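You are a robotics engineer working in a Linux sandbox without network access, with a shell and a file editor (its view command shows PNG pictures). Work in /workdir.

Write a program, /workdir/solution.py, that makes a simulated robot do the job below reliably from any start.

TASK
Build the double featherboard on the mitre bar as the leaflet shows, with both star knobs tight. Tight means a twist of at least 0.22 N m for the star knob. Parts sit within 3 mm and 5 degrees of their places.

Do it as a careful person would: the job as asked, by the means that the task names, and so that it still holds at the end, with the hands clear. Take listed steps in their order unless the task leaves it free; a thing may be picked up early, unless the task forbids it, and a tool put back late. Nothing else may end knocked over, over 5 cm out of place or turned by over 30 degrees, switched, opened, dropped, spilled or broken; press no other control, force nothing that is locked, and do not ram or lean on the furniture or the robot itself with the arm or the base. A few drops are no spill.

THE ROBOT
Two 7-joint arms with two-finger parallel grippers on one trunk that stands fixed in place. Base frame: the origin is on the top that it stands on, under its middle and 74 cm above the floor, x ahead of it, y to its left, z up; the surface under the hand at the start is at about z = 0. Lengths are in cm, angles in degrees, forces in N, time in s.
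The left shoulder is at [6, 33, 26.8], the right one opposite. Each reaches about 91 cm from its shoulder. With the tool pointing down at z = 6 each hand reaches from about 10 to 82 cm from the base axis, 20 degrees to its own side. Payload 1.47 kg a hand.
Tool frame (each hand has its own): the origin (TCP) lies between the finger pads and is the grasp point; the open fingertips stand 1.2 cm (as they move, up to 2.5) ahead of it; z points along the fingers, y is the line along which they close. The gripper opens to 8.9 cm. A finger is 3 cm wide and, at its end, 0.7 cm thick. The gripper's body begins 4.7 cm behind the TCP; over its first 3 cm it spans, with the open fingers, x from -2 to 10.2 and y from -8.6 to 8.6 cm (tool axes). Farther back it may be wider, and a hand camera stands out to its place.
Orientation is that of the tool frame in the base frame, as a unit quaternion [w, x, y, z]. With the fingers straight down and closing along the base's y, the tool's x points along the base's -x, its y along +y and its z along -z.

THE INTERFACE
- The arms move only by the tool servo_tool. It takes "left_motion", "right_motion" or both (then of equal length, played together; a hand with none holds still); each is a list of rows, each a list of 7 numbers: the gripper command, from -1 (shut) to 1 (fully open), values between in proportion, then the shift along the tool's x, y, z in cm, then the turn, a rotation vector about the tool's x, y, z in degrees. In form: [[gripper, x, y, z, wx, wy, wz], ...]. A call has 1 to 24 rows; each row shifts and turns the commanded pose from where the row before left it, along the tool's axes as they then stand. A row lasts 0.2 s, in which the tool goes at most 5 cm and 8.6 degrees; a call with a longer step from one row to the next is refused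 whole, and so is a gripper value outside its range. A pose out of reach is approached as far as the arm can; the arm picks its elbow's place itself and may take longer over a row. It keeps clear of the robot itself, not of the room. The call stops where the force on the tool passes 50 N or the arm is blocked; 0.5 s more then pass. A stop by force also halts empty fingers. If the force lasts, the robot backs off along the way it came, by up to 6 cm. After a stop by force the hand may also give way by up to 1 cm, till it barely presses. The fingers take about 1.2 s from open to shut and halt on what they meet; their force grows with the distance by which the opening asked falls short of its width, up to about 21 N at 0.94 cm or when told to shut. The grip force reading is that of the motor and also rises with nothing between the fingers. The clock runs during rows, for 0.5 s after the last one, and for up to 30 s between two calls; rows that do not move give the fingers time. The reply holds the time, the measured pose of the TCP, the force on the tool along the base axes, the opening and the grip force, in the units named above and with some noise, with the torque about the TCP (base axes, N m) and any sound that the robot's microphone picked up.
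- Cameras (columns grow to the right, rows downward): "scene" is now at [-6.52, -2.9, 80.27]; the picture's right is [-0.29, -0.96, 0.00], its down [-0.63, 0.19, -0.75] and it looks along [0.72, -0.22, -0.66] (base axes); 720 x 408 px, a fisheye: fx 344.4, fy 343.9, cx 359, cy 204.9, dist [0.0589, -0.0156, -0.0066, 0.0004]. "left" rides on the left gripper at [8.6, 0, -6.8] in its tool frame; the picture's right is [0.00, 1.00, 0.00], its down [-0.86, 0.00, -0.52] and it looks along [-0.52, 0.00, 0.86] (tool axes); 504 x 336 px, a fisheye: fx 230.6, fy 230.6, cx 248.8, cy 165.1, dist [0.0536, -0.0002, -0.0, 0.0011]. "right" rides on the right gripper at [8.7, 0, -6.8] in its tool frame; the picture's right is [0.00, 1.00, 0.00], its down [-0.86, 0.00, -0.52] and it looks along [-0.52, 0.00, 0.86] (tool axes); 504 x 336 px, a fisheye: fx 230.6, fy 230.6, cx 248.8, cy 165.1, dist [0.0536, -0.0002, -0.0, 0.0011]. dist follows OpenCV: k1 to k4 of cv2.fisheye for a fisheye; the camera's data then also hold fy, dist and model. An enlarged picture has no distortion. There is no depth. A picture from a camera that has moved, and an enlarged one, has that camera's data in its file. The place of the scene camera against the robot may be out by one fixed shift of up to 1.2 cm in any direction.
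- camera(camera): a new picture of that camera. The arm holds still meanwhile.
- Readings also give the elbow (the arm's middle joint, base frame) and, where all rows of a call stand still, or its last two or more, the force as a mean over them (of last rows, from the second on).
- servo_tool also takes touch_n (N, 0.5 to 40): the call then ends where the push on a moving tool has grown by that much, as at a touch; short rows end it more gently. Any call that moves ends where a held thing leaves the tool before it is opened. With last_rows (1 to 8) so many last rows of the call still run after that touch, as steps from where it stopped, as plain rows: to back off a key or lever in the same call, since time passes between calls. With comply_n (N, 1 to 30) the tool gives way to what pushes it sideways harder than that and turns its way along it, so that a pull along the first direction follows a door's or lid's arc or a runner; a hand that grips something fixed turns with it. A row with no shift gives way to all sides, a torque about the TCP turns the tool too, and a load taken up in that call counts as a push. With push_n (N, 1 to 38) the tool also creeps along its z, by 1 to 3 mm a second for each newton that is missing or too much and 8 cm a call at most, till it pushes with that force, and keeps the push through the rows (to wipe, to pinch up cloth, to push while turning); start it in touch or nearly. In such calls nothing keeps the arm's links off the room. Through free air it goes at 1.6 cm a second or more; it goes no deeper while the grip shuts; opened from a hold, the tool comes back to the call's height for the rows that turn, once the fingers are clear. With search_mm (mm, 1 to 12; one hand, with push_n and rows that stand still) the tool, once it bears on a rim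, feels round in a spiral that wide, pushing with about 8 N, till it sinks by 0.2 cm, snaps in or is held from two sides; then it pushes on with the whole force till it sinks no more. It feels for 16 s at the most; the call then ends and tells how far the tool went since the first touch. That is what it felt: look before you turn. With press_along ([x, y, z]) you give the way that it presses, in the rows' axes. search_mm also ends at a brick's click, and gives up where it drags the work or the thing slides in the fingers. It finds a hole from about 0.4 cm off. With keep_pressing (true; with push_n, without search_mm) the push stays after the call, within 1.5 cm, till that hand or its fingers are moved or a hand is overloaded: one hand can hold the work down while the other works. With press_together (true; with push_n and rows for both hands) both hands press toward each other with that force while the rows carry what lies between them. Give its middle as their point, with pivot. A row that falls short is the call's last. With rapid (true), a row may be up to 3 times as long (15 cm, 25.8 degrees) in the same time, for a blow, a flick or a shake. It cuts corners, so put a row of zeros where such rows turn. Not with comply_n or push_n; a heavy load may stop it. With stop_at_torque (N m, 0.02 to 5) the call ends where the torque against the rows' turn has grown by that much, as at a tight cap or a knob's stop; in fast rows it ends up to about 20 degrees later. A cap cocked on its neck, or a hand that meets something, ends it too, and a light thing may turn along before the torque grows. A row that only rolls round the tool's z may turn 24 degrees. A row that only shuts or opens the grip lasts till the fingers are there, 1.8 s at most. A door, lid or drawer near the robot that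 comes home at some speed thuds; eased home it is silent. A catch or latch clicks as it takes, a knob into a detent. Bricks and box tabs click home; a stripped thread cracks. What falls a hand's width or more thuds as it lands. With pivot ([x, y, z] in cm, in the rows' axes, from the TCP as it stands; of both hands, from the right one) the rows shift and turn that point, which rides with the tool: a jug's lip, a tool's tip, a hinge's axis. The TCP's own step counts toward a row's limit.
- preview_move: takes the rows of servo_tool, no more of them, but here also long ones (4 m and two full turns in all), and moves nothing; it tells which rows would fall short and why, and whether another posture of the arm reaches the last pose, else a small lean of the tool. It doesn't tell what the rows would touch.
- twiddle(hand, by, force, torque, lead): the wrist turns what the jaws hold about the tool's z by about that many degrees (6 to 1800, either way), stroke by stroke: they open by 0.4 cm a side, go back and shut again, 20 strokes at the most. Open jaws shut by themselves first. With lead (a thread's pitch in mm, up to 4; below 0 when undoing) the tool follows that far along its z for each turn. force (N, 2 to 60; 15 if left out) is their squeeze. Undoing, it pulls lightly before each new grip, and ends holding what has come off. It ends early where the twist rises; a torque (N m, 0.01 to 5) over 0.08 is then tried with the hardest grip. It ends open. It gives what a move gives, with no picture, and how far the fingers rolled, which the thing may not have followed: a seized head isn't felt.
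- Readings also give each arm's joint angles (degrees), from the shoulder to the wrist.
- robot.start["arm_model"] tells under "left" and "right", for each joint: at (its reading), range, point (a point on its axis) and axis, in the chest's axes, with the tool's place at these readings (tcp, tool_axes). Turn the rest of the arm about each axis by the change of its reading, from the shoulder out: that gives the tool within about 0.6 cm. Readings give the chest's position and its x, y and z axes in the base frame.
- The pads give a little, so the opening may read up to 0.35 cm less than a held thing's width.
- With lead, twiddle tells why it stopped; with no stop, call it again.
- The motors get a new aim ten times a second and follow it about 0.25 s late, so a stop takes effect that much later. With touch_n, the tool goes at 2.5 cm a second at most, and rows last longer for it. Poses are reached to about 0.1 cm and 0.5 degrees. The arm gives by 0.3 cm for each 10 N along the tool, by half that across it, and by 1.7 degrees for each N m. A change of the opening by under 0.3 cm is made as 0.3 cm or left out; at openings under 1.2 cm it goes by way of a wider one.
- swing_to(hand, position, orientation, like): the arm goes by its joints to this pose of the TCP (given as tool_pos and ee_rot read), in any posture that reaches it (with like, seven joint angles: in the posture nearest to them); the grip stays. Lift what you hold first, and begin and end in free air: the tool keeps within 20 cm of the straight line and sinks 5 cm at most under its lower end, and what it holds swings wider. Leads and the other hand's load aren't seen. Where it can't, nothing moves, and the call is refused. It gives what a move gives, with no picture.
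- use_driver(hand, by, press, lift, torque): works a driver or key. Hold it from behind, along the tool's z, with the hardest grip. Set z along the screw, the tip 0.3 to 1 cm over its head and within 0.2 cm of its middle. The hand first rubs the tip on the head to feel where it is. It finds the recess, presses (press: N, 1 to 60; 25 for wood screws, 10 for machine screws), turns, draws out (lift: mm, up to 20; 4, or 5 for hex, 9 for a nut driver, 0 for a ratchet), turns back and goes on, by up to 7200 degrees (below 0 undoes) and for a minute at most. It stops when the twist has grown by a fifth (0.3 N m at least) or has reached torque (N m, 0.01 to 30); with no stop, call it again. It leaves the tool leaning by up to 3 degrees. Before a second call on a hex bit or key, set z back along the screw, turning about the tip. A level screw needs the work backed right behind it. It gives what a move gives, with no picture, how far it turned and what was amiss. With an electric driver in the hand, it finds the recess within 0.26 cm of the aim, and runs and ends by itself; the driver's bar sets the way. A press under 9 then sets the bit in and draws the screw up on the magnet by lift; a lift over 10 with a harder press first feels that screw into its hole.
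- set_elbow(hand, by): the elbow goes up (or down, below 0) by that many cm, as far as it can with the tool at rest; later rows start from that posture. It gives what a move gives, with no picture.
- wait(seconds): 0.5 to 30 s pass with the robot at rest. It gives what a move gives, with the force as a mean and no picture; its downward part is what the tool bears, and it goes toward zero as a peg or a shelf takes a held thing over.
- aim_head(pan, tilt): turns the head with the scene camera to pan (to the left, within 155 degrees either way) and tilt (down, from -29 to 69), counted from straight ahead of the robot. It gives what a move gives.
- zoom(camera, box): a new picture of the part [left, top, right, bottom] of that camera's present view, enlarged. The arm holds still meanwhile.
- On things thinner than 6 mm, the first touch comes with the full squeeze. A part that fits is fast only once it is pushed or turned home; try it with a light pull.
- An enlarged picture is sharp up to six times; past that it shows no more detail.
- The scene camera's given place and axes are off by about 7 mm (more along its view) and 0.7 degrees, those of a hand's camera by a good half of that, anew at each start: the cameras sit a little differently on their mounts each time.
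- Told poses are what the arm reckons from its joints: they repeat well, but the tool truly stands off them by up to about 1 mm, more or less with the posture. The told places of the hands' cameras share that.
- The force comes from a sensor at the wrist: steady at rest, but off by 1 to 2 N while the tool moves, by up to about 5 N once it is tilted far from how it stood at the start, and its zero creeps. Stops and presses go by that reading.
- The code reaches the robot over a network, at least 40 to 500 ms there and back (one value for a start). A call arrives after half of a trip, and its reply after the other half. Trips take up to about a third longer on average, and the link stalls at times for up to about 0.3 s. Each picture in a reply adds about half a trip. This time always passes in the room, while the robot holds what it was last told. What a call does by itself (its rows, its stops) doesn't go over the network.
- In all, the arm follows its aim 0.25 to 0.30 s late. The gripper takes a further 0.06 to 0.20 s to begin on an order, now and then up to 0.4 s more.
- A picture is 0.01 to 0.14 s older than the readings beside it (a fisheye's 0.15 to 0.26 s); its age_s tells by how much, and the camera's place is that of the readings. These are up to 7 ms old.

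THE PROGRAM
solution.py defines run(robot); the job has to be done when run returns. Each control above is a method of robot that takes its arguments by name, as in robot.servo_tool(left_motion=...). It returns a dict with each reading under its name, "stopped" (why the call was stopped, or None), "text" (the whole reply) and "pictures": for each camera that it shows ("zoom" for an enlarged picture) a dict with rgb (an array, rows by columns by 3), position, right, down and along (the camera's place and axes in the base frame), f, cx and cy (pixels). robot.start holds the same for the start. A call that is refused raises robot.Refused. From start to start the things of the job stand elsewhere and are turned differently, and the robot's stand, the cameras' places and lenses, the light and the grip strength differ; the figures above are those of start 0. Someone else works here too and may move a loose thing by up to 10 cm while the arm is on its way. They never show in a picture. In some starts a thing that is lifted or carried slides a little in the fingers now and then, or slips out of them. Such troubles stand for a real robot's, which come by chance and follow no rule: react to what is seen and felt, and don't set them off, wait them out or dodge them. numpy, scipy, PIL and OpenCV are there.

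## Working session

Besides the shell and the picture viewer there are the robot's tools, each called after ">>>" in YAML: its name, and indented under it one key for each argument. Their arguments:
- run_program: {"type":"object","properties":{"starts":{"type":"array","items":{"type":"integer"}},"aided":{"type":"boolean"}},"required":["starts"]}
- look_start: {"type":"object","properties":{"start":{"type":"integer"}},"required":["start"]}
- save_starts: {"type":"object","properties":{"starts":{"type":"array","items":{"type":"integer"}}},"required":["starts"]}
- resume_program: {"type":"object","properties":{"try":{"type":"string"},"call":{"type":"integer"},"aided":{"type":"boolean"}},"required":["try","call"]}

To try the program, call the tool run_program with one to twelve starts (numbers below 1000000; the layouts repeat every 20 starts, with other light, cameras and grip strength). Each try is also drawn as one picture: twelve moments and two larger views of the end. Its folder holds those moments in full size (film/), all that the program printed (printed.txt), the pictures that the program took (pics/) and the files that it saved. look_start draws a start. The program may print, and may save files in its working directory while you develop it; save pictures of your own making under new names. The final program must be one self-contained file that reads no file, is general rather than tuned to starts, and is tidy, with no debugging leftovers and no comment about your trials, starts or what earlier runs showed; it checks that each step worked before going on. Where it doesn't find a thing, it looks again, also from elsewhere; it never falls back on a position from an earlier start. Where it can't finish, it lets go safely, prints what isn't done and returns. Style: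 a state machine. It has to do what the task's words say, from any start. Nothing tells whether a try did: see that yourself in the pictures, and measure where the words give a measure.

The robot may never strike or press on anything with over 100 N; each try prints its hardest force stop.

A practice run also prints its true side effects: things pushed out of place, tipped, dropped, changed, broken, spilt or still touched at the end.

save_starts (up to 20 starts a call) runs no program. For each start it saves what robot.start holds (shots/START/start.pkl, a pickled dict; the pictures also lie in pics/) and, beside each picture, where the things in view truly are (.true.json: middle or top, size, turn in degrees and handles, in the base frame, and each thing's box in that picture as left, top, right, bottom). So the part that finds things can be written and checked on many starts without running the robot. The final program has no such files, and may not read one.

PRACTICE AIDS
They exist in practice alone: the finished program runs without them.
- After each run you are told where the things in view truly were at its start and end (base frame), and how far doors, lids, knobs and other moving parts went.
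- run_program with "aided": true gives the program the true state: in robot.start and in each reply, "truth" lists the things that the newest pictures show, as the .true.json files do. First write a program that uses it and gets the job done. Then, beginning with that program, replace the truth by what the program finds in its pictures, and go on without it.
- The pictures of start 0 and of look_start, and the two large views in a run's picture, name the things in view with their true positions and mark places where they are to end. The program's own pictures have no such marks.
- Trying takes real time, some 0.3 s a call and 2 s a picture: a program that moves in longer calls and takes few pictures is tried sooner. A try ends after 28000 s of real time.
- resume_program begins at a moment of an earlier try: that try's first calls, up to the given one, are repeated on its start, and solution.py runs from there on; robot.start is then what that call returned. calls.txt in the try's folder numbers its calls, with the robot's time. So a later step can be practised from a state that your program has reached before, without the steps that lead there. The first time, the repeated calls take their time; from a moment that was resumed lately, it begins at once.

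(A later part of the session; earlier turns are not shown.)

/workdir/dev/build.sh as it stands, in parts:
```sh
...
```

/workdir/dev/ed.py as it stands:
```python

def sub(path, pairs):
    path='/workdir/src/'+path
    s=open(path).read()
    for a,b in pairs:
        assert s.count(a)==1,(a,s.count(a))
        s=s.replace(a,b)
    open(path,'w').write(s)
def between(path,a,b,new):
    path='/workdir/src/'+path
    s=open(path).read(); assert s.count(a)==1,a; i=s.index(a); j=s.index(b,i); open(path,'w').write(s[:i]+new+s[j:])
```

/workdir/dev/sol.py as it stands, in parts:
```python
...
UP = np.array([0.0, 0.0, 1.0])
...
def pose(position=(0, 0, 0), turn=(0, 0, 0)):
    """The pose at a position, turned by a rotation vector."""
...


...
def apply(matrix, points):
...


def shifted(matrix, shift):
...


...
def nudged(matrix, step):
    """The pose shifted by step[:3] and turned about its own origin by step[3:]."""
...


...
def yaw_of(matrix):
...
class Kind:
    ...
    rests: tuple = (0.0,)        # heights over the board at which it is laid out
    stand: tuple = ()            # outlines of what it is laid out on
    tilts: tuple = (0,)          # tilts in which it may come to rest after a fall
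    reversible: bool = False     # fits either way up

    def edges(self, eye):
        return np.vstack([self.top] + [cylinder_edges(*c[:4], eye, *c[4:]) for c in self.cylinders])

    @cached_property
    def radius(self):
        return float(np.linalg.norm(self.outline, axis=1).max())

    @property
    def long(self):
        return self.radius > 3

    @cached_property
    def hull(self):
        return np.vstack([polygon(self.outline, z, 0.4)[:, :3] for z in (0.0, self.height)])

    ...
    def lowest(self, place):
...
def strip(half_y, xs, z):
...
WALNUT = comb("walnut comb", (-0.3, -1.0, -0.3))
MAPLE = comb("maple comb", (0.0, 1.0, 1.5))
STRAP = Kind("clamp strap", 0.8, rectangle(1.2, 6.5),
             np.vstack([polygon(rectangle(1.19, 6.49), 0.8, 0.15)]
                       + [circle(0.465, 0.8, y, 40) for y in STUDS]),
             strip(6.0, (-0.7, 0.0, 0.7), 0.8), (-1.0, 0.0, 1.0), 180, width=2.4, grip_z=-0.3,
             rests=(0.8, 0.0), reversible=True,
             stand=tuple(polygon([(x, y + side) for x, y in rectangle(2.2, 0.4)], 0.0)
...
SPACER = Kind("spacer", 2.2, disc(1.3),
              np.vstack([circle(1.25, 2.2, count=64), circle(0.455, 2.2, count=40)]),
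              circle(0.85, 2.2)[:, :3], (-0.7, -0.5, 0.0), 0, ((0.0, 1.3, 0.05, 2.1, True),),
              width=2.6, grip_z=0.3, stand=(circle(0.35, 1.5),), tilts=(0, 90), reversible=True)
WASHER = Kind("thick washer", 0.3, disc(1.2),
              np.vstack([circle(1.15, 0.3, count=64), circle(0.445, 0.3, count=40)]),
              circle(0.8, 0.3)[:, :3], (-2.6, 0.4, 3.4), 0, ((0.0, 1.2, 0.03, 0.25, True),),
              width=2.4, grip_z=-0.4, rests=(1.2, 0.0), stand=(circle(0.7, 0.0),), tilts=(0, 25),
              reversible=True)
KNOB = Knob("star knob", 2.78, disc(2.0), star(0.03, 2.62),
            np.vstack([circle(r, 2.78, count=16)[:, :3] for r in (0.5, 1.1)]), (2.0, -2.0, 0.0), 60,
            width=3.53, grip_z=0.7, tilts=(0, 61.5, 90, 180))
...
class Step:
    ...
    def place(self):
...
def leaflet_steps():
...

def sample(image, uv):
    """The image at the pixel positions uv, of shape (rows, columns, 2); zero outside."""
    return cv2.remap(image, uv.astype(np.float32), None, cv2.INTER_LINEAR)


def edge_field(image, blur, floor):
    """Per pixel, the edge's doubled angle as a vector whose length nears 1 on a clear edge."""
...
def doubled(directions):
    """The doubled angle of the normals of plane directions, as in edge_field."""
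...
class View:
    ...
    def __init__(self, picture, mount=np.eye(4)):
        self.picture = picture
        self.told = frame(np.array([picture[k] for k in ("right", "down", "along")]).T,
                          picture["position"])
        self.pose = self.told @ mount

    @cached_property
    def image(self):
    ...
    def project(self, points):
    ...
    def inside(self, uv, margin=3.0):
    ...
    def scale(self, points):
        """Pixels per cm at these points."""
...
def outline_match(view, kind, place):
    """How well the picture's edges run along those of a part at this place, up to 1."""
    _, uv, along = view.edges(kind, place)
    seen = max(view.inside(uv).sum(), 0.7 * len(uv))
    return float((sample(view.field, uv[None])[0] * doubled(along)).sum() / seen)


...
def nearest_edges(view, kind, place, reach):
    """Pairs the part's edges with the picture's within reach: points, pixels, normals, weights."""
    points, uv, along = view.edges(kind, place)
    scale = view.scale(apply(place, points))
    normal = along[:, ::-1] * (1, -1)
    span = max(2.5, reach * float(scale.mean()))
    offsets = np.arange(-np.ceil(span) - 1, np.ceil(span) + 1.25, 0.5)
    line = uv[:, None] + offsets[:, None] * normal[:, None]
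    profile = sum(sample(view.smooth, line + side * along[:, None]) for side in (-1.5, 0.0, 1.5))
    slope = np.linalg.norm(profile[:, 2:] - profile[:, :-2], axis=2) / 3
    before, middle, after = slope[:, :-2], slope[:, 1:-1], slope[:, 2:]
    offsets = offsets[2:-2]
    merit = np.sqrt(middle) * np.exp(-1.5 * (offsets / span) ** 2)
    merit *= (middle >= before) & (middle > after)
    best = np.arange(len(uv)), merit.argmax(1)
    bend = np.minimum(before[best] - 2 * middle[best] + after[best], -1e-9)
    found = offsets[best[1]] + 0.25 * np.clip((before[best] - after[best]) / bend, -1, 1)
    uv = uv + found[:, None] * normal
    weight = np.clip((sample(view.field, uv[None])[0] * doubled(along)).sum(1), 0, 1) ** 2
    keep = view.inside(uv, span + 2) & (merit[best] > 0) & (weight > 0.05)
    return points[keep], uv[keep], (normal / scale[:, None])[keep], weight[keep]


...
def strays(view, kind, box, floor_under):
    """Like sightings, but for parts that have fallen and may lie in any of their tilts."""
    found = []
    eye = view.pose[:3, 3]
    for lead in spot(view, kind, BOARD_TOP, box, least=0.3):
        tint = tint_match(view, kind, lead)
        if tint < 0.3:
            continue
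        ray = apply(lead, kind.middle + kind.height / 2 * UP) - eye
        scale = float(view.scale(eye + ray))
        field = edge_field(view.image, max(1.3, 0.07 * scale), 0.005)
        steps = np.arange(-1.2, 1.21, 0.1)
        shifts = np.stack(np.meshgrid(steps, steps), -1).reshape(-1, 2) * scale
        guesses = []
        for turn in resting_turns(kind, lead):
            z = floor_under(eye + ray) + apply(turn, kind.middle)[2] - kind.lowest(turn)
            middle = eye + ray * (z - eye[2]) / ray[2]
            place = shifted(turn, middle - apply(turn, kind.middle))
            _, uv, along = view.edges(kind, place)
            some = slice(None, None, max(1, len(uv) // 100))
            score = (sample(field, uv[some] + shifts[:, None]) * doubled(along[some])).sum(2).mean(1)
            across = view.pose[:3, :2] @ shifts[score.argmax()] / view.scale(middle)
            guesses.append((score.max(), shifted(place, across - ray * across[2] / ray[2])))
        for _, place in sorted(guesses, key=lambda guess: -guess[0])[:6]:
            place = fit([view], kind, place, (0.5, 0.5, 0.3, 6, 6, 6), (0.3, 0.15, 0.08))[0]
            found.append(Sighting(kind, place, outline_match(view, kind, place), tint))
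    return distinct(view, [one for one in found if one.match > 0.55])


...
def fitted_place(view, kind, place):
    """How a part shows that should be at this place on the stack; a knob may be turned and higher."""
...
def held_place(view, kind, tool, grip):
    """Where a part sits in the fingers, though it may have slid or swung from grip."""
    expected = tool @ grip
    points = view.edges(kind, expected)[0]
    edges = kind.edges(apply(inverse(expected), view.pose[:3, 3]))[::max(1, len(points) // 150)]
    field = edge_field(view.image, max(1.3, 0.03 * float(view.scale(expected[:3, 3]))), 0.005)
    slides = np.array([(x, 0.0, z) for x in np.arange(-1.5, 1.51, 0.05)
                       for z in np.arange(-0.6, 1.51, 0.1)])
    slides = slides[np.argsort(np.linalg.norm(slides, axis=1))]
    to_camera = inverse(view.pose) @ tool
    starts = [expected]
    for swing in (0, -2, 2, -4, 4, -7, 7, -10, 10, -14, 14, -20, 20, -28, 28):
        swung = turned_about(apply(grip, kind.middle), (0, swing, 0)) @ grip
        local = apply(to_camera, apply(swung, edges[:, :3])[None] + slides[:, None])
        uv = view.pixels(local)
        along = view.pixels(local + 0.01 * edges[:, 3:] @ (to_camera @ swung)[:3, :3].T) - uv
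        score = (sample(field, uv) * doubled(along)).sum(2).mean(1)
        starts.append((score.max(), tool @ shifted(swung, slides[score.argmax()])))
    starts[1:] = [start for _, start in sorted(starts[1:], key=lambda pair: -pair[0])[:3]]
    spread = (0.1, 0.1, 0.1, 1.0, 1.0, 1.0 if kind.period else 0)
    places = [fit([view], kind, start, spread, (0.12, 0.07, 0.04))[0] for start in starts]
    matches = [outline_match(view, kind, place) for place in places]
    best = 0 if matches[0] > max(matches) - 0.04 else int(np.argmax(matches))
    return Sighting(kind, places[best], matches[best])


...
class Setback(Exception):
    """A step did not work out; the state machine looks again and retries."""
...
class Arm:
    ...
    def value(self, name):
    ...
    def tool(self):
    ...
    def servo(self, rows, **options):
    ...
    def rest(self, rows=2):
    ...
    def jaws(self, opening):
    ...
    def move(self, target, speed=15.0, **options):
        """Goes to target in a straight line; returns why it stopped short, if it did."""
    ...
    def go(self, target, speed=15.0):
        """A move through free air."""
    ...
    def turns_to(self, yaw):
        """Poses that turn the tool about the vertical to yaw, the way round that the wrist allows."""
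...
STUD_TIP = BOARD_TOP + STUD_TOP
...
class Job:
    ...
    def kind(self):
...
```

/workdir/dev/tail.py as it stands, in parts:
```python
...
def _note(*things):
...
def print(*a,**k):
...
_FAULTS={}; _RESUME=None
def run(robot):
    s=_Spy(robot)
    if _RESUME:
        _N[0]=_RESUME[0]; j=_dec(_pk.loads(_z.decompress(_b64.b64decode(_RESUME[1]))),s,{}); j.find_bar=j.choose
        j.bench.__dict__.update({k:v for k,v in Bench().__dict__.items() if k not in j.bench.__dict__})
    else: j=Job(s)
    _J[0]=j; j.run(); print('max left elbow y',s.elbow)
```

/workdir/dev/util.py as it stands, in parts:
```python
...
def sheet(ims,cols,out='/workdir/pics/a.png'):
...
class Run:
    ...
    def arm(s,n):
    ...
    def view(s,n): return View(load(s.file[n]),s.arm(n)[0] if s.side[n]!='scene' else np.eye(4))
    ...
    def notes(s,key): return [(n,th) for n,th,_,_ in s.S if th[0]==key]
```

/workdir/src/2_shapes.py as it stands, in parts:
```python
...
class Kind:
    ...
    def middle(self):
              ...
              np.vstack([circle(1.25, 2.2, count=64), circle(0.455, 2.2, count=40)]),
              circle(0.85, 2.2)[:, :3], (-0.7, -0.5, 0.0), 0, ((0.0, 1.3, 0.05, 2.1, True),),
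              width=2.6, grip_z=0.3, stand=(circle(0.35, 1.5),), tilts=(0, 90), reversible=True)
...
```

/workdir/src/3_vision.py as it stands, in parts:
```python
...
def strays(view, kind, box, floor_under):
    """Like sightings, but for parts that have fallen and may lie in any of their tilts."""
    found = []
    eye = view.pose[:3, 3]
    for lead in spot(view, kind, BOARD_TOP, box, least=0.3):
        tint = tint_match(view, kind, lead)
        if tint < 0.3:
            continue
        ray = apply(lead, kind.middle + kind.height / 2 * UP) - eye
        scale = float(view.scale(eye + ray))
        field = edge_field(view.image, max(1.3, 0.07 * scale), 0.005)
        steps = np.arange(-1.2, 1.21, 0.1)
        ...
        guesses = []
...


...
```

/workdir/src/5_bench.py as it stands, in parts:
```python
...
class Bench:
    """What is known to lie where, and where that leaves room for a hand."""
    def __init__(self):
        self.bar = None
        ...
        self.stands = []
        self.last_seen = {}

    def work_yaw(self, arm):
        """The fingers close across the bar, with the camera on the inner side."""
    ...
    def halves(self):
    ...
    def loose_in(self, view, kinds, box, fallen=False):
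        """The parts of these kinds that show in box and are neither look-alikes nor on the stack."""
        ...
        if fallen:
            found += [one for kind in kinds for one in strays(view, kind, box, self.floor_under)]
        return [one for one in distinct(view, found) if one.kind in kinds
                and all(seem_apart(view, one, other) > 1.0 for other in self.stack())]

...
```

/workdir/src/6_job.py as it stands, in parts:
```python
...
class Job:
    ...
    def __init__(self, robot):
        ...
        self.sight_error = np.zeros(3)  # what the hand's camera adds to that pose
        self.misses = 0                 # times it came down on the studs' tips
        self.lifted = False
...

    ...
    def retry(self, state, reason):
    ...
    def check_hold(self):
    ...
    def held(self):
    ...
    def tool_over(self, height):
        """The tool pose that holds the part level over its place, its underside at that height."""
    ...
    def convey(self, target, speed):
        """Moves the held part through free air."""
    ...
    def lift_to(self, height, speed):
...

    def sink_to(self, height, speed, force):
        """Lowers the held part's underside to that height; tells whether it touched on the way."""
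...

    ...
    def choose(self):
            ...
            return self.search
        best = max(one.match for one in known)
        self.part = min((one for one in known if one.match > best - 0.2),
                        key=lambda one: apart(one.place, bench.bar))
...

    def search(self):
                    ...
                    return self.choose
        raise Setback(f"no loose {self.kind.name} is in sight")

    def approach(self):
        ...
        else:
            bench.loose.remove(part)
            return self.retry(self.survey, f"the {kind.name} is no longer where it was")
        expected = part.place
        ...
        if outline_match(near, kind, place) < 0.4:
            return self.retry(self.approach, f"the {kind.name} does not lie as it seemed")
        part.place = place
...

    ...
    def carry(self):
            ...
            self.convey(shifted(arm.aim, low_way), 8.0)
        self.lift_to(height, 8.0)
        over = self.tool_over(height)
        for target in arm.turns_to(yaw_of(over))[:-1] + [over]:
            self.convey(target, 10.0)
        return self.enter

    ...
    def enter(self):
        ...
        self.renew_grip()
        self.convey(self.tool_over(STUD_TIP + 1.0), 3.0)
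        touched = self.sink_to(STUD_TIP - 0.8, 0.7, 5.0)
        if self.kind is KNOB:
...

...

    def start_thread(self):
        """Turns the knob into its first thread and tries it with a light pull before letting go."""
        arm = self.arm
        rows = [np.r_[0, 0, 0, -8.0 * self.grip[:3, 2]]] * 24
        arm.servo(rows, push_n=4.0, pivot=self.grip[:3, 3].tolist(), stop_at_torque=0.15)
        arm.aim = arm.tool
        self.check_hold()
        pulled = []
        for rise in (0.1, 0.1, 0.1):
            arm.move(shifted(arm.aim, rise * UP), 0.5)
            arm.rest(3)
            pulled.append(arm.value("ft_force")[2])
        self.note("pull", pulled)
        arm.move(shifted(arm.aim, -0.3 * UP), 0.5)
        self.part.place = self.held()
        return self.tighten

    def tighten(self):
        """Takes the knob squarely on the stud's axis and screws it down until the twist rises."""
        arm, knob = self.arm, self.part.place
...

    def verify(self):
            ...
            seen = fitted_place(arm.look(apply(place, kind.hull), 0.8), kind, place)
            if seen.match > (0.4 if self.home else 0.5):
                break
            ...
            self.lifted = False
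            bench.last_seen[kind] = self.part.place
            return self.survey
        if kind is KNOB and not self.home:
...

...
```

View /workdir/pics/a.png

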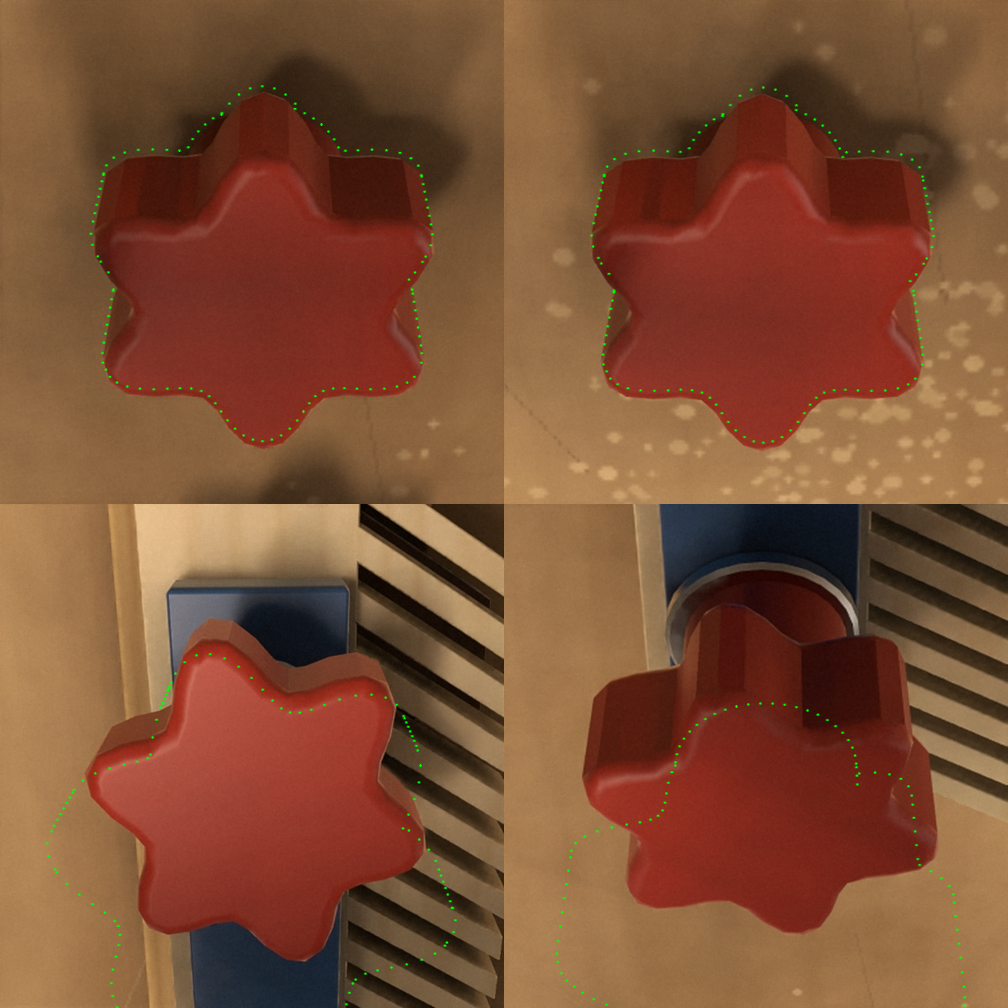

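```bash
cd /workdir/dev && python3 - <<'EOF'
from ed import *
sub('3_vision.py',[('''    @cached_property
    def field(self):
        return edge_field(self.image, 1.3, 0.008)
''','''    def field(self, place, slack):
        """The edge field, blurred so that it forgives a miss of about slack at that place."""
        blur = round(max(1.3, slack * float(self.scale(place[:3, 3]))), 1)
        blur = blur if blur == 1.3 else round(2 * blur) / 2
        if blur not in self.fields:
            self.fields[blur] = edge_field(self.image, blur, 0.0104 / blur)
        return self.fields[blur]
'''),
("        self.pose = self.told @ mount\n","        self.pose = self.told @ mount\n        self.fields = {}\n"),
("sample(view.field, uv[None])[0] * doubled(along)).sum() / seen","sample(view.field(place, SLACK), uv[None])[0] * doubled(along)).sum() / seen"),
("(sample(view.field, uv[None])[0] * doubled(along)).sum(1), 0, 1)","(sample(view.field(place, 0), uv[None])[0] * doubled(along)).sum(1), 0, 1)"),
("        field = edge_field(view.image, max(1.3, 0.07 * scale), 0.005)\n","        field = view.field(lead, 0.07)\n"),
("    field = edge_field(view.image, max(1.3, 0.03 * float(view.scale(expected[:3, 3]))), 0.005)\n","    field = view.field(expected, 0.03)\n"),
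("def sample(image, uv):","SLACK = 0.035\n\n\ndef sample(image, uv):"),
])
EOF
./build.sh dev; cat > t_match.py <<'EOF'
from util import *
import sol
r=Run(sys.argv[1])
steps=leaflet_steps()
for sl in (0,0.03,0.045):
    sol.SLACK=sl
    out=[]
    for n,th in r.notes('verify'):
        v=r.view(n); bar=r.arm(n)[2]
        res=[]
        for s in steps:
            pl=bar@s.place
            uv=v.project(apply(pl,s.kind.hull))
            if v.inside(uv).mean()>0.8 and np.ptp(uv,axis=0).max()>200:
                res.append('%s %.2f'%(s.kind.name[:6],fitted_place(v,s.kind,pl).match))
        out.append('#%d '%n+','.join(res))
    print(sl,' | '.join(out))
    kinds=[l.split('choose ')[1].strip() for l in open(r.R+'log.txt') if '> choose' in l]
    K={k.name:k for k in (WALNUT,MAPLE,STRAP,SPACER,WASHER,KNOB)}
    print('   near',['%.2f'%outline_match(r.view(n),K[k],th[1]) for (n,th),k in zip(r.notes('resting'),kinds)])
EOF
python3 t_match.py 013
```

```text
0 #81 walnut 0.83,clamp  0.20 | #112 spacer 0.72 | #143 spacer 0.67 | #174 walnut 0.72,maple  0.25,clamp  0.19 | #214 walnut 0.28,maple  0.86,clamp  0.13 | #242 walnut 0.29,maple  0.79,clamp  0.82,star k 0.11 | #279 spacer 0.20,thick  0.84 | #310 thick  0.72 | #359 star k 0.90 | #402 star k 0.40
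   near ['0.94', '0.80', '0.83', '0.96', '0.96', '0.95', '0.74', '0.81', '0.53', '0.48']
0.03 #81 walnut 0.83,clamp  0.20 | #112 spacer 0.72 | #143 spacer 0.65 | #174 walnut 0.72,maple  0.25,clamp  0.19 | #214 walnut 0.28,maple  0.86,clamp  0.13 | #242 walnut 0.29,maple  0.79,clamp  0.82,star k 0.11 | #279 spacer 0.21,thick  0.87 | #310 thick  0.73 | #359 star k 0.89 | #402 star k 0.84
   near ['0.94', '0.82', '0.89', '0.96', '0.96', '0.95', '0.87', '0.89', '0.66', '0.60']
0.045 #81 walnut 0.83,clamp  0.19 | #112 spacer 0.70 | #143 spacer 0.63 | #174 walnut 0.72,maple  0.25,clamp  0.19 | #214 walnut 0.28,maple  0.86,clamp  0.13 | #242 walnut 0.29,maple  0.78,clamp  0.82,star k 0.11 | #279 spacer 0.22,thick  0.86 | #310 thick  0.66 | #359 star k 0.86 | #402 star k 0.79
   near ['0.94', '0.86', '0.90', '0.96', '0.96', '0.95', '0.87', '0.85', '0.70', '0.68']
```

```bash
cd /workdir/dev && python3 - <<'EOF'
from ed import *
sub('3_vision.py',[("SLACK = 0.035\n\n\n",""),("view.field(place, SLACK)","view.field(place, 0.04)"),
('''        blur = round(max(1.3, slack * float(self.scale(place[:3, 3]))), 1)
        blur = blur if blur == 1.3 else round(2 * blur) / 2
''','''        blur = max(1.3, round(2 * slack * float(self.scale(place[:3, 3]))) / 2)
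''')])
between('6_job.py','    def start_thread(self):','    def tighten(self):','''    def start_thread(self):
        """Turns the knob into its first thread and tries it with a light pull before letting go."""
        arm = self.arm
        rows = [np.r_[0, 0, 0, -8.0 * self.grip[:3, 2]]] * 24
        arm.servo(rows, push_n=4.0, pivot=self.grip[:3, 3].tolist(), stop_at_torque=0.15)
        arm.aim = start = arm.tool
        for _ in range(8):
            arm.move(shifted(arm.aim, 0.1 * UP), 0.5)
            arm.rest(3)
            self.check_hold()
            if arm.value("ft_force")[2] < self.hanging_force - 2.0:
                arm.move(shifted(arm.aim, -0.1 * UP), 0.5)
                self.part.place = self.held()
                return self.tighten
            if arm.tool[2, 3] > start[2, 3] + 0.3:
                break
        return self.miss

''')
sub('6_job.py',[("        self.misses = 0                 # times","        self.hanging_force = 0.0        # what the wrist reads while it hangs free\n        self.misses = 0                 # times"),
('''        self.lift_to(height, 8.0)
        over = self.tool_over(height)
        for target in arm.turns_to(yaw_of(over))[:-1] + [over]:
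            self.convey(target, 10.0)
''','''        self.lift_to(height, 8.0)
        self.bring_over(height, 10.0)
'''),
("    def sink_to(self,",'''    def bring_over(self, height, speed):
        over = self.tool_over(height)
        for target in self.arm.turns_to(yaw_of(over))[:-1] + [over]:
            self.convey(target, speed)

    def sink_to(self,'''),
("        self.convey(self.tool_over(STUD_TIP + 1.0), 3.0)\n","        self.hanging_force = self.arm.value(\"ft_force\")[2]\n        self.bring_over(STUD_TIP + 1.0, 3.0)\n"),
("if seen.match > (0.4 if self.home else 0.5):","if seen.match > 0.45:"),
])
EOF
cat > flib.py <<'EOF'
def _stop_after(n):
    _FAULTS['choose']=lambda j: j.finish if len(j.bench.fitted)>=n else None
_PLAN={}   # fitted count -> list of faults, one per attempt
def _next(j,kinds):
    q=_PLAN.get(len(j.bench.fitted),[])
    return q.pop(0) if q and q[0][0] in kinds else None
def _carry(j):
    f=_next(j,('drop',))
    if f:
        _,xy,height,turn=f; arm=j.arm
        j.convey(shifted(arm.aim,1.5*UP),3.0); j.lift_to(max(height,6.3),8.0)
        h=j.held(); goal=apply(j.bench.bar,(*xy,0)) if xy else h[:3,3]
        t=nudged(arm.aim,np.r_[goal[:2]-h[:2,3],0,0,0,0])
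        t=t@pose(turn=turn); t=shifted(t,(max(height,6.3)-j.kind.lowest(t@j.grip))*UP); j.convey(t,8.0)
        j.convey(shifted(t,(height-j.kind.lowest(t@j.grip))*UP),4.0)
        arm.jaws(arm.opening+1.0); arm.rest(3); arm.move(shifted(arm.aim,4*UP),6.0); arm.jaws(0.0); _note('FORCED DROP'); j.check_hold()
_FAULTS['carry']=_carry
_BIAS=[None]
def _enter(j):
    if _BIAS[0] is not None: j.arm.bar=shifted(j.arm.bar,-_BIAS[0]); _BIAS[0]=None
    f=_next(j,('bias','fall'))
    if f:
        _BIAS[0]=np.r_[f[1],0.0]; j.arm.bar=shifted(j.arm.bar,_BIAS[0]); _note('FORCED',f)
        if f[0]=='fall':
            j.bring_over(STUD_TIP+1.0,3.0); j.arm.bar=shifted(j.arm.bar,-_BIAS[0]); _BIAS[0]=None
            j.arm.jaws(j.arm.opening+1.0); j.arm.rest(3); j.arm.move(shifted(j.arm.aim,4*UP),6.0); j.arm.jaws(0.0); j.check_hold()
_FAULTS['enter']=_enter
def _unbias(j):
    if _BIAS[0] is not None: j.arm.bar=shifted(j.arm.bar,-_BIAS[0]); _BIAS[0]=None
_FAULTS['verify']=_unbias; _FAULTS['tighten']=_unbias
EOF
cat > faults.py <<'EOF'
_PLAN.update({1:[('drop',(6,17),3.0,(0,55,0))],2:[('bias',(0.3,0))]*7,3:[('bias',(0,-0.33))]*8})
_stop_after(4)
EOF
cat flib.py faults.py > f.py; ./build.sh dev runs/013_start0/job_82.pkl dev/f.py
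```

```text
(no output)
```

>>> resume_program:
  try: "runs/013_start0"
  call: 82
  aided: true

```text
start 0: the program crashed; ended at 162 s after 0 calls; force stops 0; side effects: none; picture: runs/014_start0/film.png
truly, at the start (base frame, cm): walnut comb middle [41.7, 26.3, 2.8], turned -86.0 degrees; maple comb middle [41.7, -22.8, 2.8], turned -93.0 degrees; clamp strap middle [40.5, 2.0, 3.2], turned -90.0 degrees; spacer middle [31.5, 22.0, 3.1], turned -90.0 degrees; thick washer middle [25.0, 22.0, 3.3], turned -90.0 degrees; spacer middle [31.5, 28.0, 3.1], turned -90.0 degrees; thick washer middle [25.0, 28.0, 3.3], turned -90.0 degrees; star knob middle [29.5, -18.0, 3.4], turned -90.0 degrees; star knob middle [29.5, -25.5, 3.4], turned -90.0 degrees; mitre bar middle [28.5, 2.0, 6.1], turned -90.0 degrees; featherboard kit board middle [34.5, 2.0, 1.8], turned -90.0 degrees; featherboard leaflet middle [63.6, 7.9, 13.3], turned -88.0 degrees
truly, at the end (base frame, cm): walnut comb middle [29.7, 1.2, 3.7], turned -90.0 degrees; maple comb middle [41.7, -22.8, 2.8], turned -93.0 degrees; clamp strap middle [40.5, 2.0, 3.2], turned -90.0 degrees; spacer middle [31.5, 22.0, 3.1], turned -90.0 degrees; thick washer middle [25.0, 22.0, 3.3], turned -90.0 degrees; spacer middle [31.5, 28.0, 3.1], turned -90.0 degrees; thick washer middle [25.0, 28.0, 3.3], turned -90.0 degrees; star knob middle [29.5, -18.0, 3.4], turned -90.0 degrees; star knob middle [29.5, -25.5, 3.4], turned -90.0 degrees; mitre bar middle [28.5, 2.0, 6.1], turned -90.0 degrees; featherboard kit board middle [34.5, 2.0, 1.8], turned -90.0 degrees; featherboard leaflet middle [63.6, 7.9, 13.3], turned -88.0 degrees
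Traceback (most recent call last):
  File "solution.py", line 1648, in run
    _J[0]=j; j.run(); print('max left elbow y',s.elbow)
             ~~~~~^^
  File "solution.py", line 1112, in run
    state = state()
  File "solution.py", line 1622, in g
    _enc.seen={}; _pk.dump(_enc(self),open('job_%d.pkl'%_N[0],'wb'))
                  ~~~~~~~~^^^^^^^^^^^^^^^^^^^^^^^^^^^^^^^^^^^^^^^^^^
_pickle.PicklingError: Can't pickle <class '<run_path>.Job'>: import of module '<run_path>' failed
```

```bash
cd /workdir/dev && sed -i 's/; j.find_bar=j.choose/; Job.find_bar=Job.choose/' tail.py && ./build.sh dev runs/013_start0/job_82.pkl dev/f.py; wc -l ../src/*
```

```text
  103 ../src/1_geometry.py
  223 ../src/2_shapes.py
  369 ../src/3_vision.py
  227 ../src/4_arm.py
  154 ../src/5_bench.py
  477 ../src/6_job.py
 1553 total
```

>>> resume_program:
  try: "runs/013_start0"
  call: 82
  aided: true

```text
start 0: the program ran to its end; ended at 507 s after 221 calls; force stops 0; side effects: none; picture: runs/015_start0/film.png
truly, at the start (base frame, cm): walnut comb middle [41.7, 26.3, 2.8], turned -86.0 degrees; maple comb middle [41.7, -22.8, 2.8], turned -93.0 degrees; clamp strap middle [40.5, 2.0, 3.2], turned -90.0 degrees; spacer middle [31.5, 22.0, 3.1], turned -90.0 degrees; thick washer middle [25.0, 22.0, 3.3], turned -90.0 degrees; spacer middle [31.5, 28.0, 3.1], turned -90.0 degrees; thick washer middle [25.0, 28.0, 3.3], turned -90.0 degrees; star knob middle [29.5, -18.0, 3.4], turned -90.0 degrees; star knob middle [29.5, -25.5, 3.4], turned -90.0 degrees; mitre bar middle [28.5, 2.0, 6.1], turned -90.0 degrees; featherboard kit board middle [34.5, 2.0, 1.8], turned -90.0 degrees; featherboard leaflet middle [63.6, 7.9, 13.3], turned -88.0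 degrees
truly, at the end (base frame, cm): walnut comb middle [29.7, 1.2, 3.7], turned -90.0 degrees; maple comb middle [41.7, -22.8, 2.8], turned -93.0 degrees; clamp strap middle [40.5, 2.0, 3.2], turned -90.0 degrees; spacer middle [34.0, 18.6, 3.2], turned -178.0 degrees; thick washer middle [25.0, 22.0, 3.3], turned -90.0 degrees; spacer middle [28.5, -2.4, 5.6], turned -90.0 degrees; thick washer middle [25.0, 28.0, 3.3], turned -90.0 degrees; star knob middle [29.5, -18.0, 3.4], turned -90.0 degrees; star knob middle [29.5, -25.5, 3.4], turned -90.0 degrees; mitre bar middle [28.5, 2.0, 6.1], turned -90.0 degrees; featherboard kit board middle [34.5, 2.0, 1.8], turned -90.0 degrees; featherboard leaflet middle [63.6, 7.9, 13.3], turned -88.0 degrees
the spacer slipped in the fingers or out of them
the spacer does not lie as it seemed
the spacer is no longer where it was
the spacer does not lie as it seemed
the spacer does not lie as it seemed
the spacer does not lie as it seemed
the spacer does not lie as it seemed
the spacer does not lie as it seemed
the spacer does not lie as it seemed
the spacer does not lie as it seemed
the spacer does not lie as it seemed
the spacer does not lie as it seemed
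the spacer does not lie as it seemed
the spacer does not lie as it seemed
the spacer does not lie as it seemed
the spacer does not lie as it seemed
not done: spacer, maple comb, clamp strap, thick washer, thick washer, star knob, star knob
max left elbow y 33.8
```

```bash
cd /workdir && grep -v "> \(grasp\|carry\|enter\|lower\|verify\)" runs/015_start0/log.txt | cut -c1-260 | sed -n '1,58p'; grep truth runs/015_start0/trace.txt | tail -1 | cut -c1-400
```

```text
#82 > choose spacer
#82 > approach 
  #86 loose  [spacer<31.41 21.90 2.02|0.0 0.0 0.0> m0.93 t0.98]
  #90 resting <31.41 21.91 2.00|0.0 0.0 -0.0> [0.93 0.86]
  #94 held <-0.04 -0.02 2.76|-0.1 -0.1 -90.4> <-0.11 0.04 2.76|-0.9 0.2 -90.4> 0.85
  #102 FORCED DROP
#102 the spacer slipped in the fingers or out of them
#102 > recover 
  #112 verify <-0.01 0.01 -0.00|0.0 0.0 -0.0> 0.02 absent: [0.00]
#112 > survey 
  #118 loose  [maple <40.35 -22.06 2.00|0.0 0.0 -2.9> m0.95 t1.48 clamp <40.79 1.94 2.03|0.0 0.0 0.1> m0.93 t1.27 star k<29.40 -18.08 1.98|0.0 0.0 0.1> m0.83 t1.36 star k<29.41 -25.61 1.97|0.0 0.0 -0.2> m0.83 t1.36]
  #118 loose  [spacer<31.34 28.01 1.97|0.0 0.0 0.0> m0.94 t1.17 clamp <40.81 2.06 2.02|0.0 0.0 0.0> m0.90 t1.28 thick <25.39 22.37 2.01|0.0 0.0 0.0> m0.84 t0.97 thick <25.39 28.48 2.01|0.0 0.0 0.0> m0.83 t0.84]
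  #118 loose {'fallen': True} [spacer<46.32 -35.26 3.30|94.4 49.0 -94.1> m0.64 t0.47 spacer<40.16 -2.33 3.19|67.1 67.0 -71.3> m0.65 t0.40]
  #118 loose {'fallen': True} [spacer<31.34 28.02 2.07|2.5 -2.2 0.0> m0.95 t1.17 spacer<34.87 18.66 3.26|126.8 5.6 -122.4> m0.70 t1.11]
#118 > choose spacer
  #122 studs <28.40 1.94 2.00|0.0 0.0 0.1>
#122 > approach 
  #126 loose  [spacer<31.42 27.89 2.02|0.0 0.0 0.0> m0.91 t0.98]
  #130 resting <31.42 27.90 2.00|0.0 0.0 -0.0> [0.91 0.91]
  #134 held <0.03 0.04 2.73|-0.3 0.3 -90.2> <-0.03 0.05 2.72|-0.9 0.6 -90.2> 0.87
  #141 held <0.03 0.05 2.73|-0.9 0.6 -90.2> <-0.01 0.05 2.77|-0.7 0.6 -90.2> 0.84
  #143 sunk 9.44 seat 4.53 False [0.30 -0.10 -0.10]
  #144 sunk 4.88 seat 4.53 False [0.30 -0.10 -0.30]
  #145 sunk 4.54 seat 4.53 True [0.10 -0.20 0.40]
  #152 verify <-0.04 0.05 -0.03|0.0 0.0 0.0> 0.74 absent: [0.00]
#152 spacer fitted
  #153 studs <28.36 1.91 2.00|0.0 0.0 -0.1>
#153 > choose spacer
  #159 studs <28.34 2.00 2.00|0.0 0.0 -0.1>
#159 > approach 
  #159 grasp_for <40.16 -2.27 4.87|15.8 -15.7 89.4> 4.20
  #163 loose  []
  #163 loose {'fallen': True} [spacer<39.31 -3.05 3.28|0.3 86.6 -0.3> m0.72 t0.63 spacer<39.32 -1.63 3.27|-0.1 86.9 0.1> m0.64 t0.45]
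  #168 resting <39.33 -1.67 3.13|-0.1 86.9 0.1> [0.65 0.12]
#168 the spacer does not lie as it seemed
#168 > approach 
  #172 loose  []
  #172 loose {'fallen': True} []
  #173 loose  []
  #173 loose {'fallen': True} []
#173 the spacer is no longer where it was
#173 > survey 
  #178 loose  [maple <40.35 -22.06 2.00|0.0 0.0 -2.9> m0.95 t1.49 clamp <40.79 1.94 2.03|0.0 0.0 0.1> m0.93 t1.27 star k<29.40 -18.08 1.97|0.0 0.0 0.2> m0.84 t1.35 star k<29.41 -25.61 1.97|0.0 0.0 -0.2> m0.83 t1.37]
  #178 loose  [clamp <40.81 2.06 2.02|0.0 0.0 0.0> m0.90 t1.28 thick <25.40 22.37 2.01|0.0 0.0 0.0> m0.84 t0.98 thick <25.38 28.48 2.01|0.0 0.0 0.0> m0.83 t0.84]
  #178 loose {'fallen': True} [spacer<46.34 -35.34 3.22|94.9 48.8 -94.3> m0.63 t0.50 spacer<40.17 -2.33 3.18|67.2 67.0 -71.3> m0.65 t0.41 spacer<44.33 -35.56 3.22|-45.6 81.9 45.2> m0.57 t0.50]
  #178 loose {'fallen': True} [spacer<34.91 18.69 3.23|133.6 4.7 -116.0> m0.71 t1.10 spacer<40.14 6.29 3.22|-64.4 64.6 72.4> m0.59 t0.47]
#178 > choose spacer
  #182 studs <28.36 1.94 2.00|0.0 0.0 -0.1>
#182 > approach 
  #182 grasp_for <40.14 6.22 4.87|-15.7 -15.7 -89.0> 4.20
  #186 loose  []
  #186 loose {'fallen': True} [spacer<41.40 6.97 3.31|125.8 0.0 -128.7> m0.74 t0.80 spacer<41.40 5.55 3.24|125.8 0.1 -128.7> m0.68 t0.53]
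  #191 resting <41.40 7.12 3.10|125.8 0.0 -128.7> [0.72 0.21]
#191 the spacer does not lie as it seemed
#191 > approach 
  #195 loose  []
  #195 loose {'fallen': True} [spacer<40.53 6.13 3.27|-65.8 65.8 71.4> m0.65 t0.57]
  #195 grasp_for <40.53 6.06 4.87|-15.7 -15.7 -89.0> 4.20
   truth [('walnut comb', [29.7, 1.2, 3.7], -90.0, 0), ('maple comb', [41.7, -22.8, 2.8], -93.0, 0), ('clamp strap', [40.5, 2.0, 3.2], -90.0, 0), ('spacer', [34.0, 18.6, 3.2], -178.0, 90), ('thick washer', [25.0, 22.0, 3.3], -90.0, 0), ('spacer', [28.5, -2.4, 5.6], -90.0, 0), ('thick washer', [25.0, 28.0, 3.3], -90.0, 0), ('star knob', [29.5, -18.0, 3.4], -90.0, 0), ('star knob', [29.5, -25.5, 3.4
```

```bash
cd /workdir/dev && grep -n "zoom" ../runs/015_start0/trace.txt | cut -d: -f2 | awk '{printf "%s:%s ", $1,$4}' | tr -d "',"; cat > t_s.py <<'EOF'
from util import *
r=Run('015_start0')
ims=[r.view(n).picture['rgb'] for n in (117,118,163,126)]
print([i.shape for i in ims])
sheet([cv2.resize(i,None,fx=504/i.shape[0],fy=504/i.shape[0]) for i in ims],2)
EOF
python3 t_s.py
```

```text
86: 90: 94: 112: 117: 118: 122: 126: 130: 134: 141: 152: 153: 159: 163: 168: 172: 173: 177: 178: 182: 186: 191: 195: 200: 204: 209: 213: 218: 222: 227: 231: 236: 240: 245: 249: 254: 258: 263: 267: 272: 276: 281: 285: 290: 294: 299: [(720, 720, 3), (720, 720, 3), (504, 504, 3), (504, 504, 3)]
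```

View /workdir/pics/a.png

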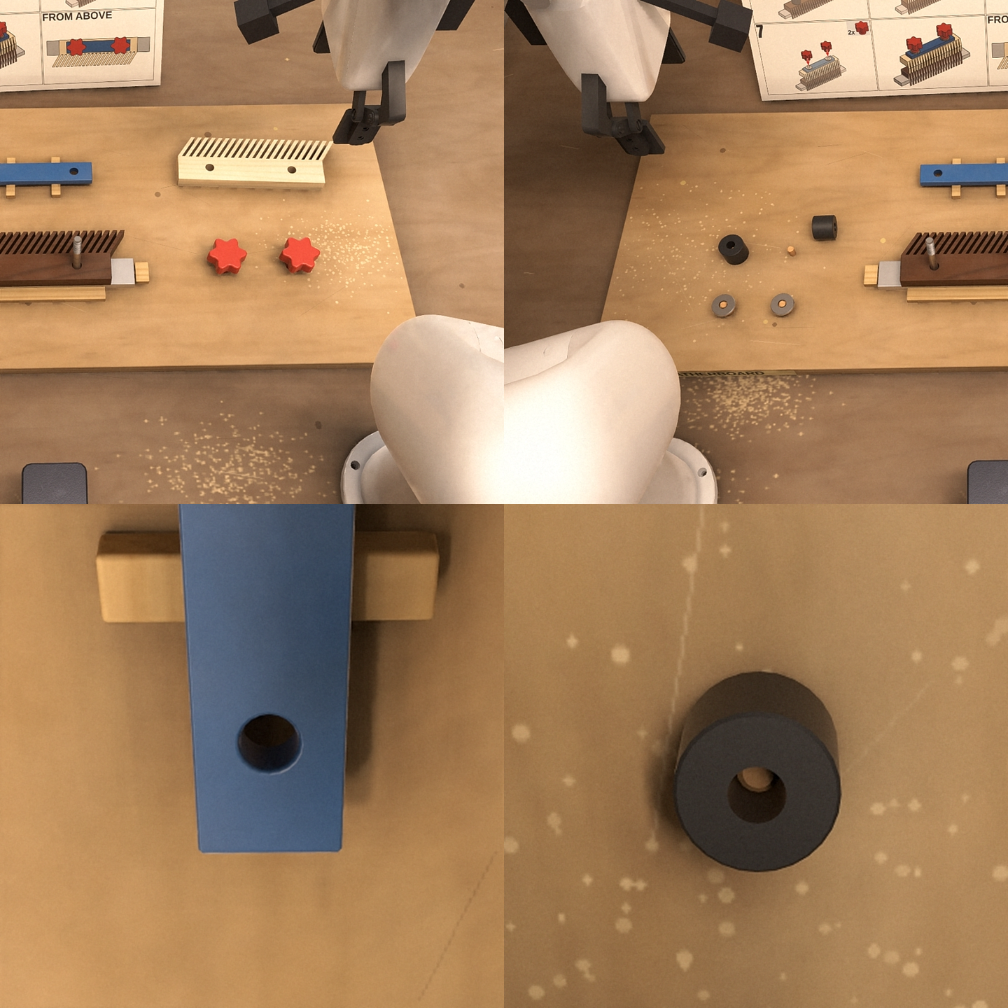

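```bash
cd /workdir/dev && python3 - <<'EOF'
from ed import *
sub('2_shapes.py',[("(-0.7, -0.5, 0.0), 0,","(0.0, -0.8, -0.6), 0,")])
sub('3_vision.py',[("        if tint < 0.3:\n            continue","        if tint < 0.4:\n            continue")])
sub('5_bench.py',[("        self.last_seen = {}\n","        self.last_seen = {}\n        self.false_leads = []\n"),
("            found += [one for kind in kinds for one in strays(view, kind, box, self.floor_under)]\n",
"""            found += [one for kind in kinds for one in strays(view, kind, box, self.floor_under)
                      if all(np.linalg.norm(one.middle - lead) > 2.5 for lead in self.false_leads)]
""")])
sub('6_job.py',[("""        best = max(one.match for one in known)
        self.part = min((one for one in known if one.match > best - 0.2),""","""        best = max(one.merit for one in known)
        self.part = min((one for one in known if one.merit > best - 0.15),"""),
("""        raise Setback(f"no loose""","""        bench.false_leads = []
        raise Setback(f"no loose"""),
("""            bench.loose.remove(part)
            return self.retry(self.survey,""","""            bench.false_leads.append(part.middle)
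            return self.retry(self.survey,"""),
("""            return self.retry(self.approach, f"the {kind.name} does not lie""","""            bench.false_leads.append(part.middle)
            return self.retry(self.approach, f"the {kind.name} does not lie"""),
("            bench.last_seen[kind] = self.part.place\n","            bench.last_seen[kind], bench.false_leads = self.part.place, []\n"),
])
EOF
./build.sh dev runs/013_start0/job_82.pkl dev/f.py; cat > t_tint.py <<'EOF'
from util import *
for name in ('012_start0','012_start14','012_start3','010_start14'):
    r=Run(name); ns=[n for n in r.side if r.side[n]=='scene'][:4]
    bar=r.arm([n for n in r.side if r.side[n]=='left'][-1])[2]
    b=Bench(); b.bar=bar
    v=r.view(ns[3]); print(name,[(o.kind.name[:5],round(o.match,2),round(o.tint,2)) for o in b.loose_in(v,[SPACER,WASHER],b.halves()[1])])
    for k in (SPACER,WASHER,KNOB):
      print('  ',k.name,[[(o.middle.round(0).tolist(),round(o.match,2),round(o.tint,2)) for o in b.loose_in(r.view(n),[k],box,True)] for n,box in zip(ns[2:],b.halves())])
EOF
python3 t_tint.py
```

```text
012_start0 [('space', 0.92, 1.0), ('space', 0.94, 0.9), ('thick', 0.85, 1.07), ('thick', 0.82, 0.89)]
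   spacer [[([44.0, -34.0, 3.0], 0.69, 0.5)], [([30.0, 29.0, 3.0], 0.92, 1.0), ([30.0, 23.0, 3.0], 0.94, 0.9)]]
   thick washer [[], [([24.0, 23.0, 3.0], 0.87, 1.07), ([24.0, 29.0, 3.0], 0.87, 0.88)]]
   star knob [[([29.0, -25.0, 3.0], 0.85, 1.43), ([28.0, -17.0, 3.0], 0.82, 1.4)], []]
012_start14 [('space', 0.95, 1.08), ('space', 0.94, 1.0), ('thick', 0.87, 0.98), ('thick', 0.88, 0.78)]
   spacer [[([30.0, -33.0, 3.0], 0.56, 0.88), ([29.0, -33.0, 3.0], 0.56, 0.88)], [([32.0, 13.0, 3.0], 0.95, 1.08), ([32.0, 7.0, 3.0], 0.94, 1.0)]]
   thick washer [[], [([25.0, 7.0, 3.0], 0.88, 0.98), ([25.0, 13.0, 3.0], 0.91, 0.78)]]
   star knob [[([30.0, -41.0, 3.0], 0.82, 1.28), ([30.0, -34.0, 3.0], 0.8, 1.26), ([28.0, -32.0, 3.0], 0.57, 1.13)], []]
012_start3 [('space', 0.93, 0.94), ('space', 0.94, 0.82), ('thick', 0.84, 0.98), ('thick', 0.84, 0.8)]
   spacer [[([47.0, -28.0, 3.0], 0.6, 0.94), ([46.0, -25.0, 3.0], 0.56, 0.94)], [([32.0, 34.0, 3.0], 0.95, 0.94), ([32.0, 28.0, 3.0], 0.94, 0.82)]]
   thick washer [[], [([26.0, 28.0, 3.0], 0.87, 0.98), ([26.0, 34.0, 3.0], 0.85, 0.8)]]
   star knob [[([30.0, -12.0, 3.0], 0.87, 1.14), ([30.0, -19.0, 3.0], 0.86, 1.35)], []]
010_start14 [('space', 0.95, 1.08), ('space', 0.94, 1.0), ('thick', 0.87, 0.98), ('thick', 0.88, 0.77)]
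   spacer [[([29.0, -34.0, 3.0], 0.56, 0.83), ([30.0, -33.0, 3.0], 0.56, 0.83)], [([32.0, 13.0, 3.0], 0.95, 1.08), ([32.0, 7.0, 3.0], 0.94, 1.0)]]
   thick washer [[], [([25.0, 7.0, 3.0], 0.88, 0.98), ([25.0, 13.0, 3.0], 0.91, 0.77)]]
   star knob [[([30.0, -41.0, 3.0], 0.83, 1.28), ([30.0, -34.0, 3.0], 0.8, 1.26), ([28.0, -32.0, 3.0], 0.58, 1.09)], []]
```

>>> resume_program:
  try: "runs/013_start0"
  call: 82
  aided: true

```text
start 0: the program ran to its end; ended at 396 s after 147 calls; force stops 0; side effects: none; picture: runs/016_start0/film.png
truly, at the start (base frame, cm): walnut comb middle [41.7, 26.3, 2.8], turned -86.0 degrees; maple comb middle [41.7, -22.8, 2.8], turned -93.0 degrees; clamp strap middle [40.5, 2.0, 3.2], turned -90.0 degrees; spacer middle [31.5, 22.0, 3.1], turned -90.0 degrees; thick washer middle [25.0, 22.0, 3.3], turned -90.0 degrees; spacer middle [31.5, 28.0, 3.1], turned -90.0 degrees; thick washer middle [25.0, 28.0, 3.3], turned -90.0 degrees; star knob middle [29.5, -18.0, 3.4], turned -90.0 degrees; star knob middle [29.5, -25.5, 3.4], turned -90.0 degrees; mitre bar middle [28.5, 2.0, 6.1], turned -90.0 degrees; featherboard kit board middle [34.5, 2.0, 1.8], turned -90.0 degrees; featherboard leaflet middle [63.6, 7.9, 13.3], turned -88.0 degrees
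truly, at the end (base frame, cm): walnut comb middle [29.7, 1.2, 3.7], turned -90.0 degrees; maple comb middle [41.7, -22.8, 2.8], turned -93.0 degrees; clamp strap middle [40.5, 2.0, 3.2], turned -90.0 degrees; spacer middle [33.5, 18.7, 3.2], turned -8.0 degrees; thick washer middle [25.0, 22.0, 3.3], turned -90.0 degrees; spacer middle [28.5, -2.5, 5.6], turned -90.0 degrees; thick washer middle [25.0, 28.0, 3.3], turned -90.0 degrees; star knob middle [29.5, -18.0, 3.4], turned -90.0 degrees; star knob middle [29.5, -25.5, 3.4], turned -90.0 degrees; mitre bar middle [28.5, 2.0, 6.1], turned -90.0 degrees; featherboard kit board middle [34.5, 2.0, 1.8], turned -90.0 degrees; featherboard leaflet middle [65.4, 8.0, 13.3], turned -90.0 degrees
the spacer slipped in the fingers or out of them
the spacer has to be stood up
the left arm fell short: stopped in row 3 (left hand): the arm was blocked (hand on something outside); the co
the left arm fell short: stopped in row 2 (left hand): the arm was blocked (hand on something outside); the co
the left arm fell short: stopped in row 2 (left hand): the arm was blocked (hand on something outside); the co
the left arm fell short: stopped in row 2 (left hand): the arm was blocked (hand on something outside); the co
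the left arm fell short: stopped in row 3 (left hand): the arm was blocked (hand on something outside); the co
the left arm fell short: stopped in row 3 (left hand): the arm was blocked (hand on something outside); the co
the left arm fell short: stopped in row 3 (left hand): the arm was blocked (hand on something outside); the co
the left arm fell short: stopped in row 2 (left hand): the arm was blocked (hand on something outside); the co
the left arm fell short: stopped in row 3 (left hand): the arm was blocked (hand on something outside); the co
the left arm fell short: stopped in row 3 (left hand): the arm was blocked (hand on something outside); the co
the left arm fell short: stopped in row 2 (left hand): the arm was blocked (hand on something outside); the co
the left arm fell short: stopped in row 2 (left hand): the arm was blocked (hand on something outside); the co
the left arm fell short: stopped in row 3 (left hand): the arm was blocked (hand on something outside); the co
the left arm fell short: stopped in row 2 (left hand): the arm was blocked (hand on something outside); the co
not done: spacer, maple comb, clamp strap, thick washer, thick washer, star knob, star knob
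max left elbow y 33.8
```

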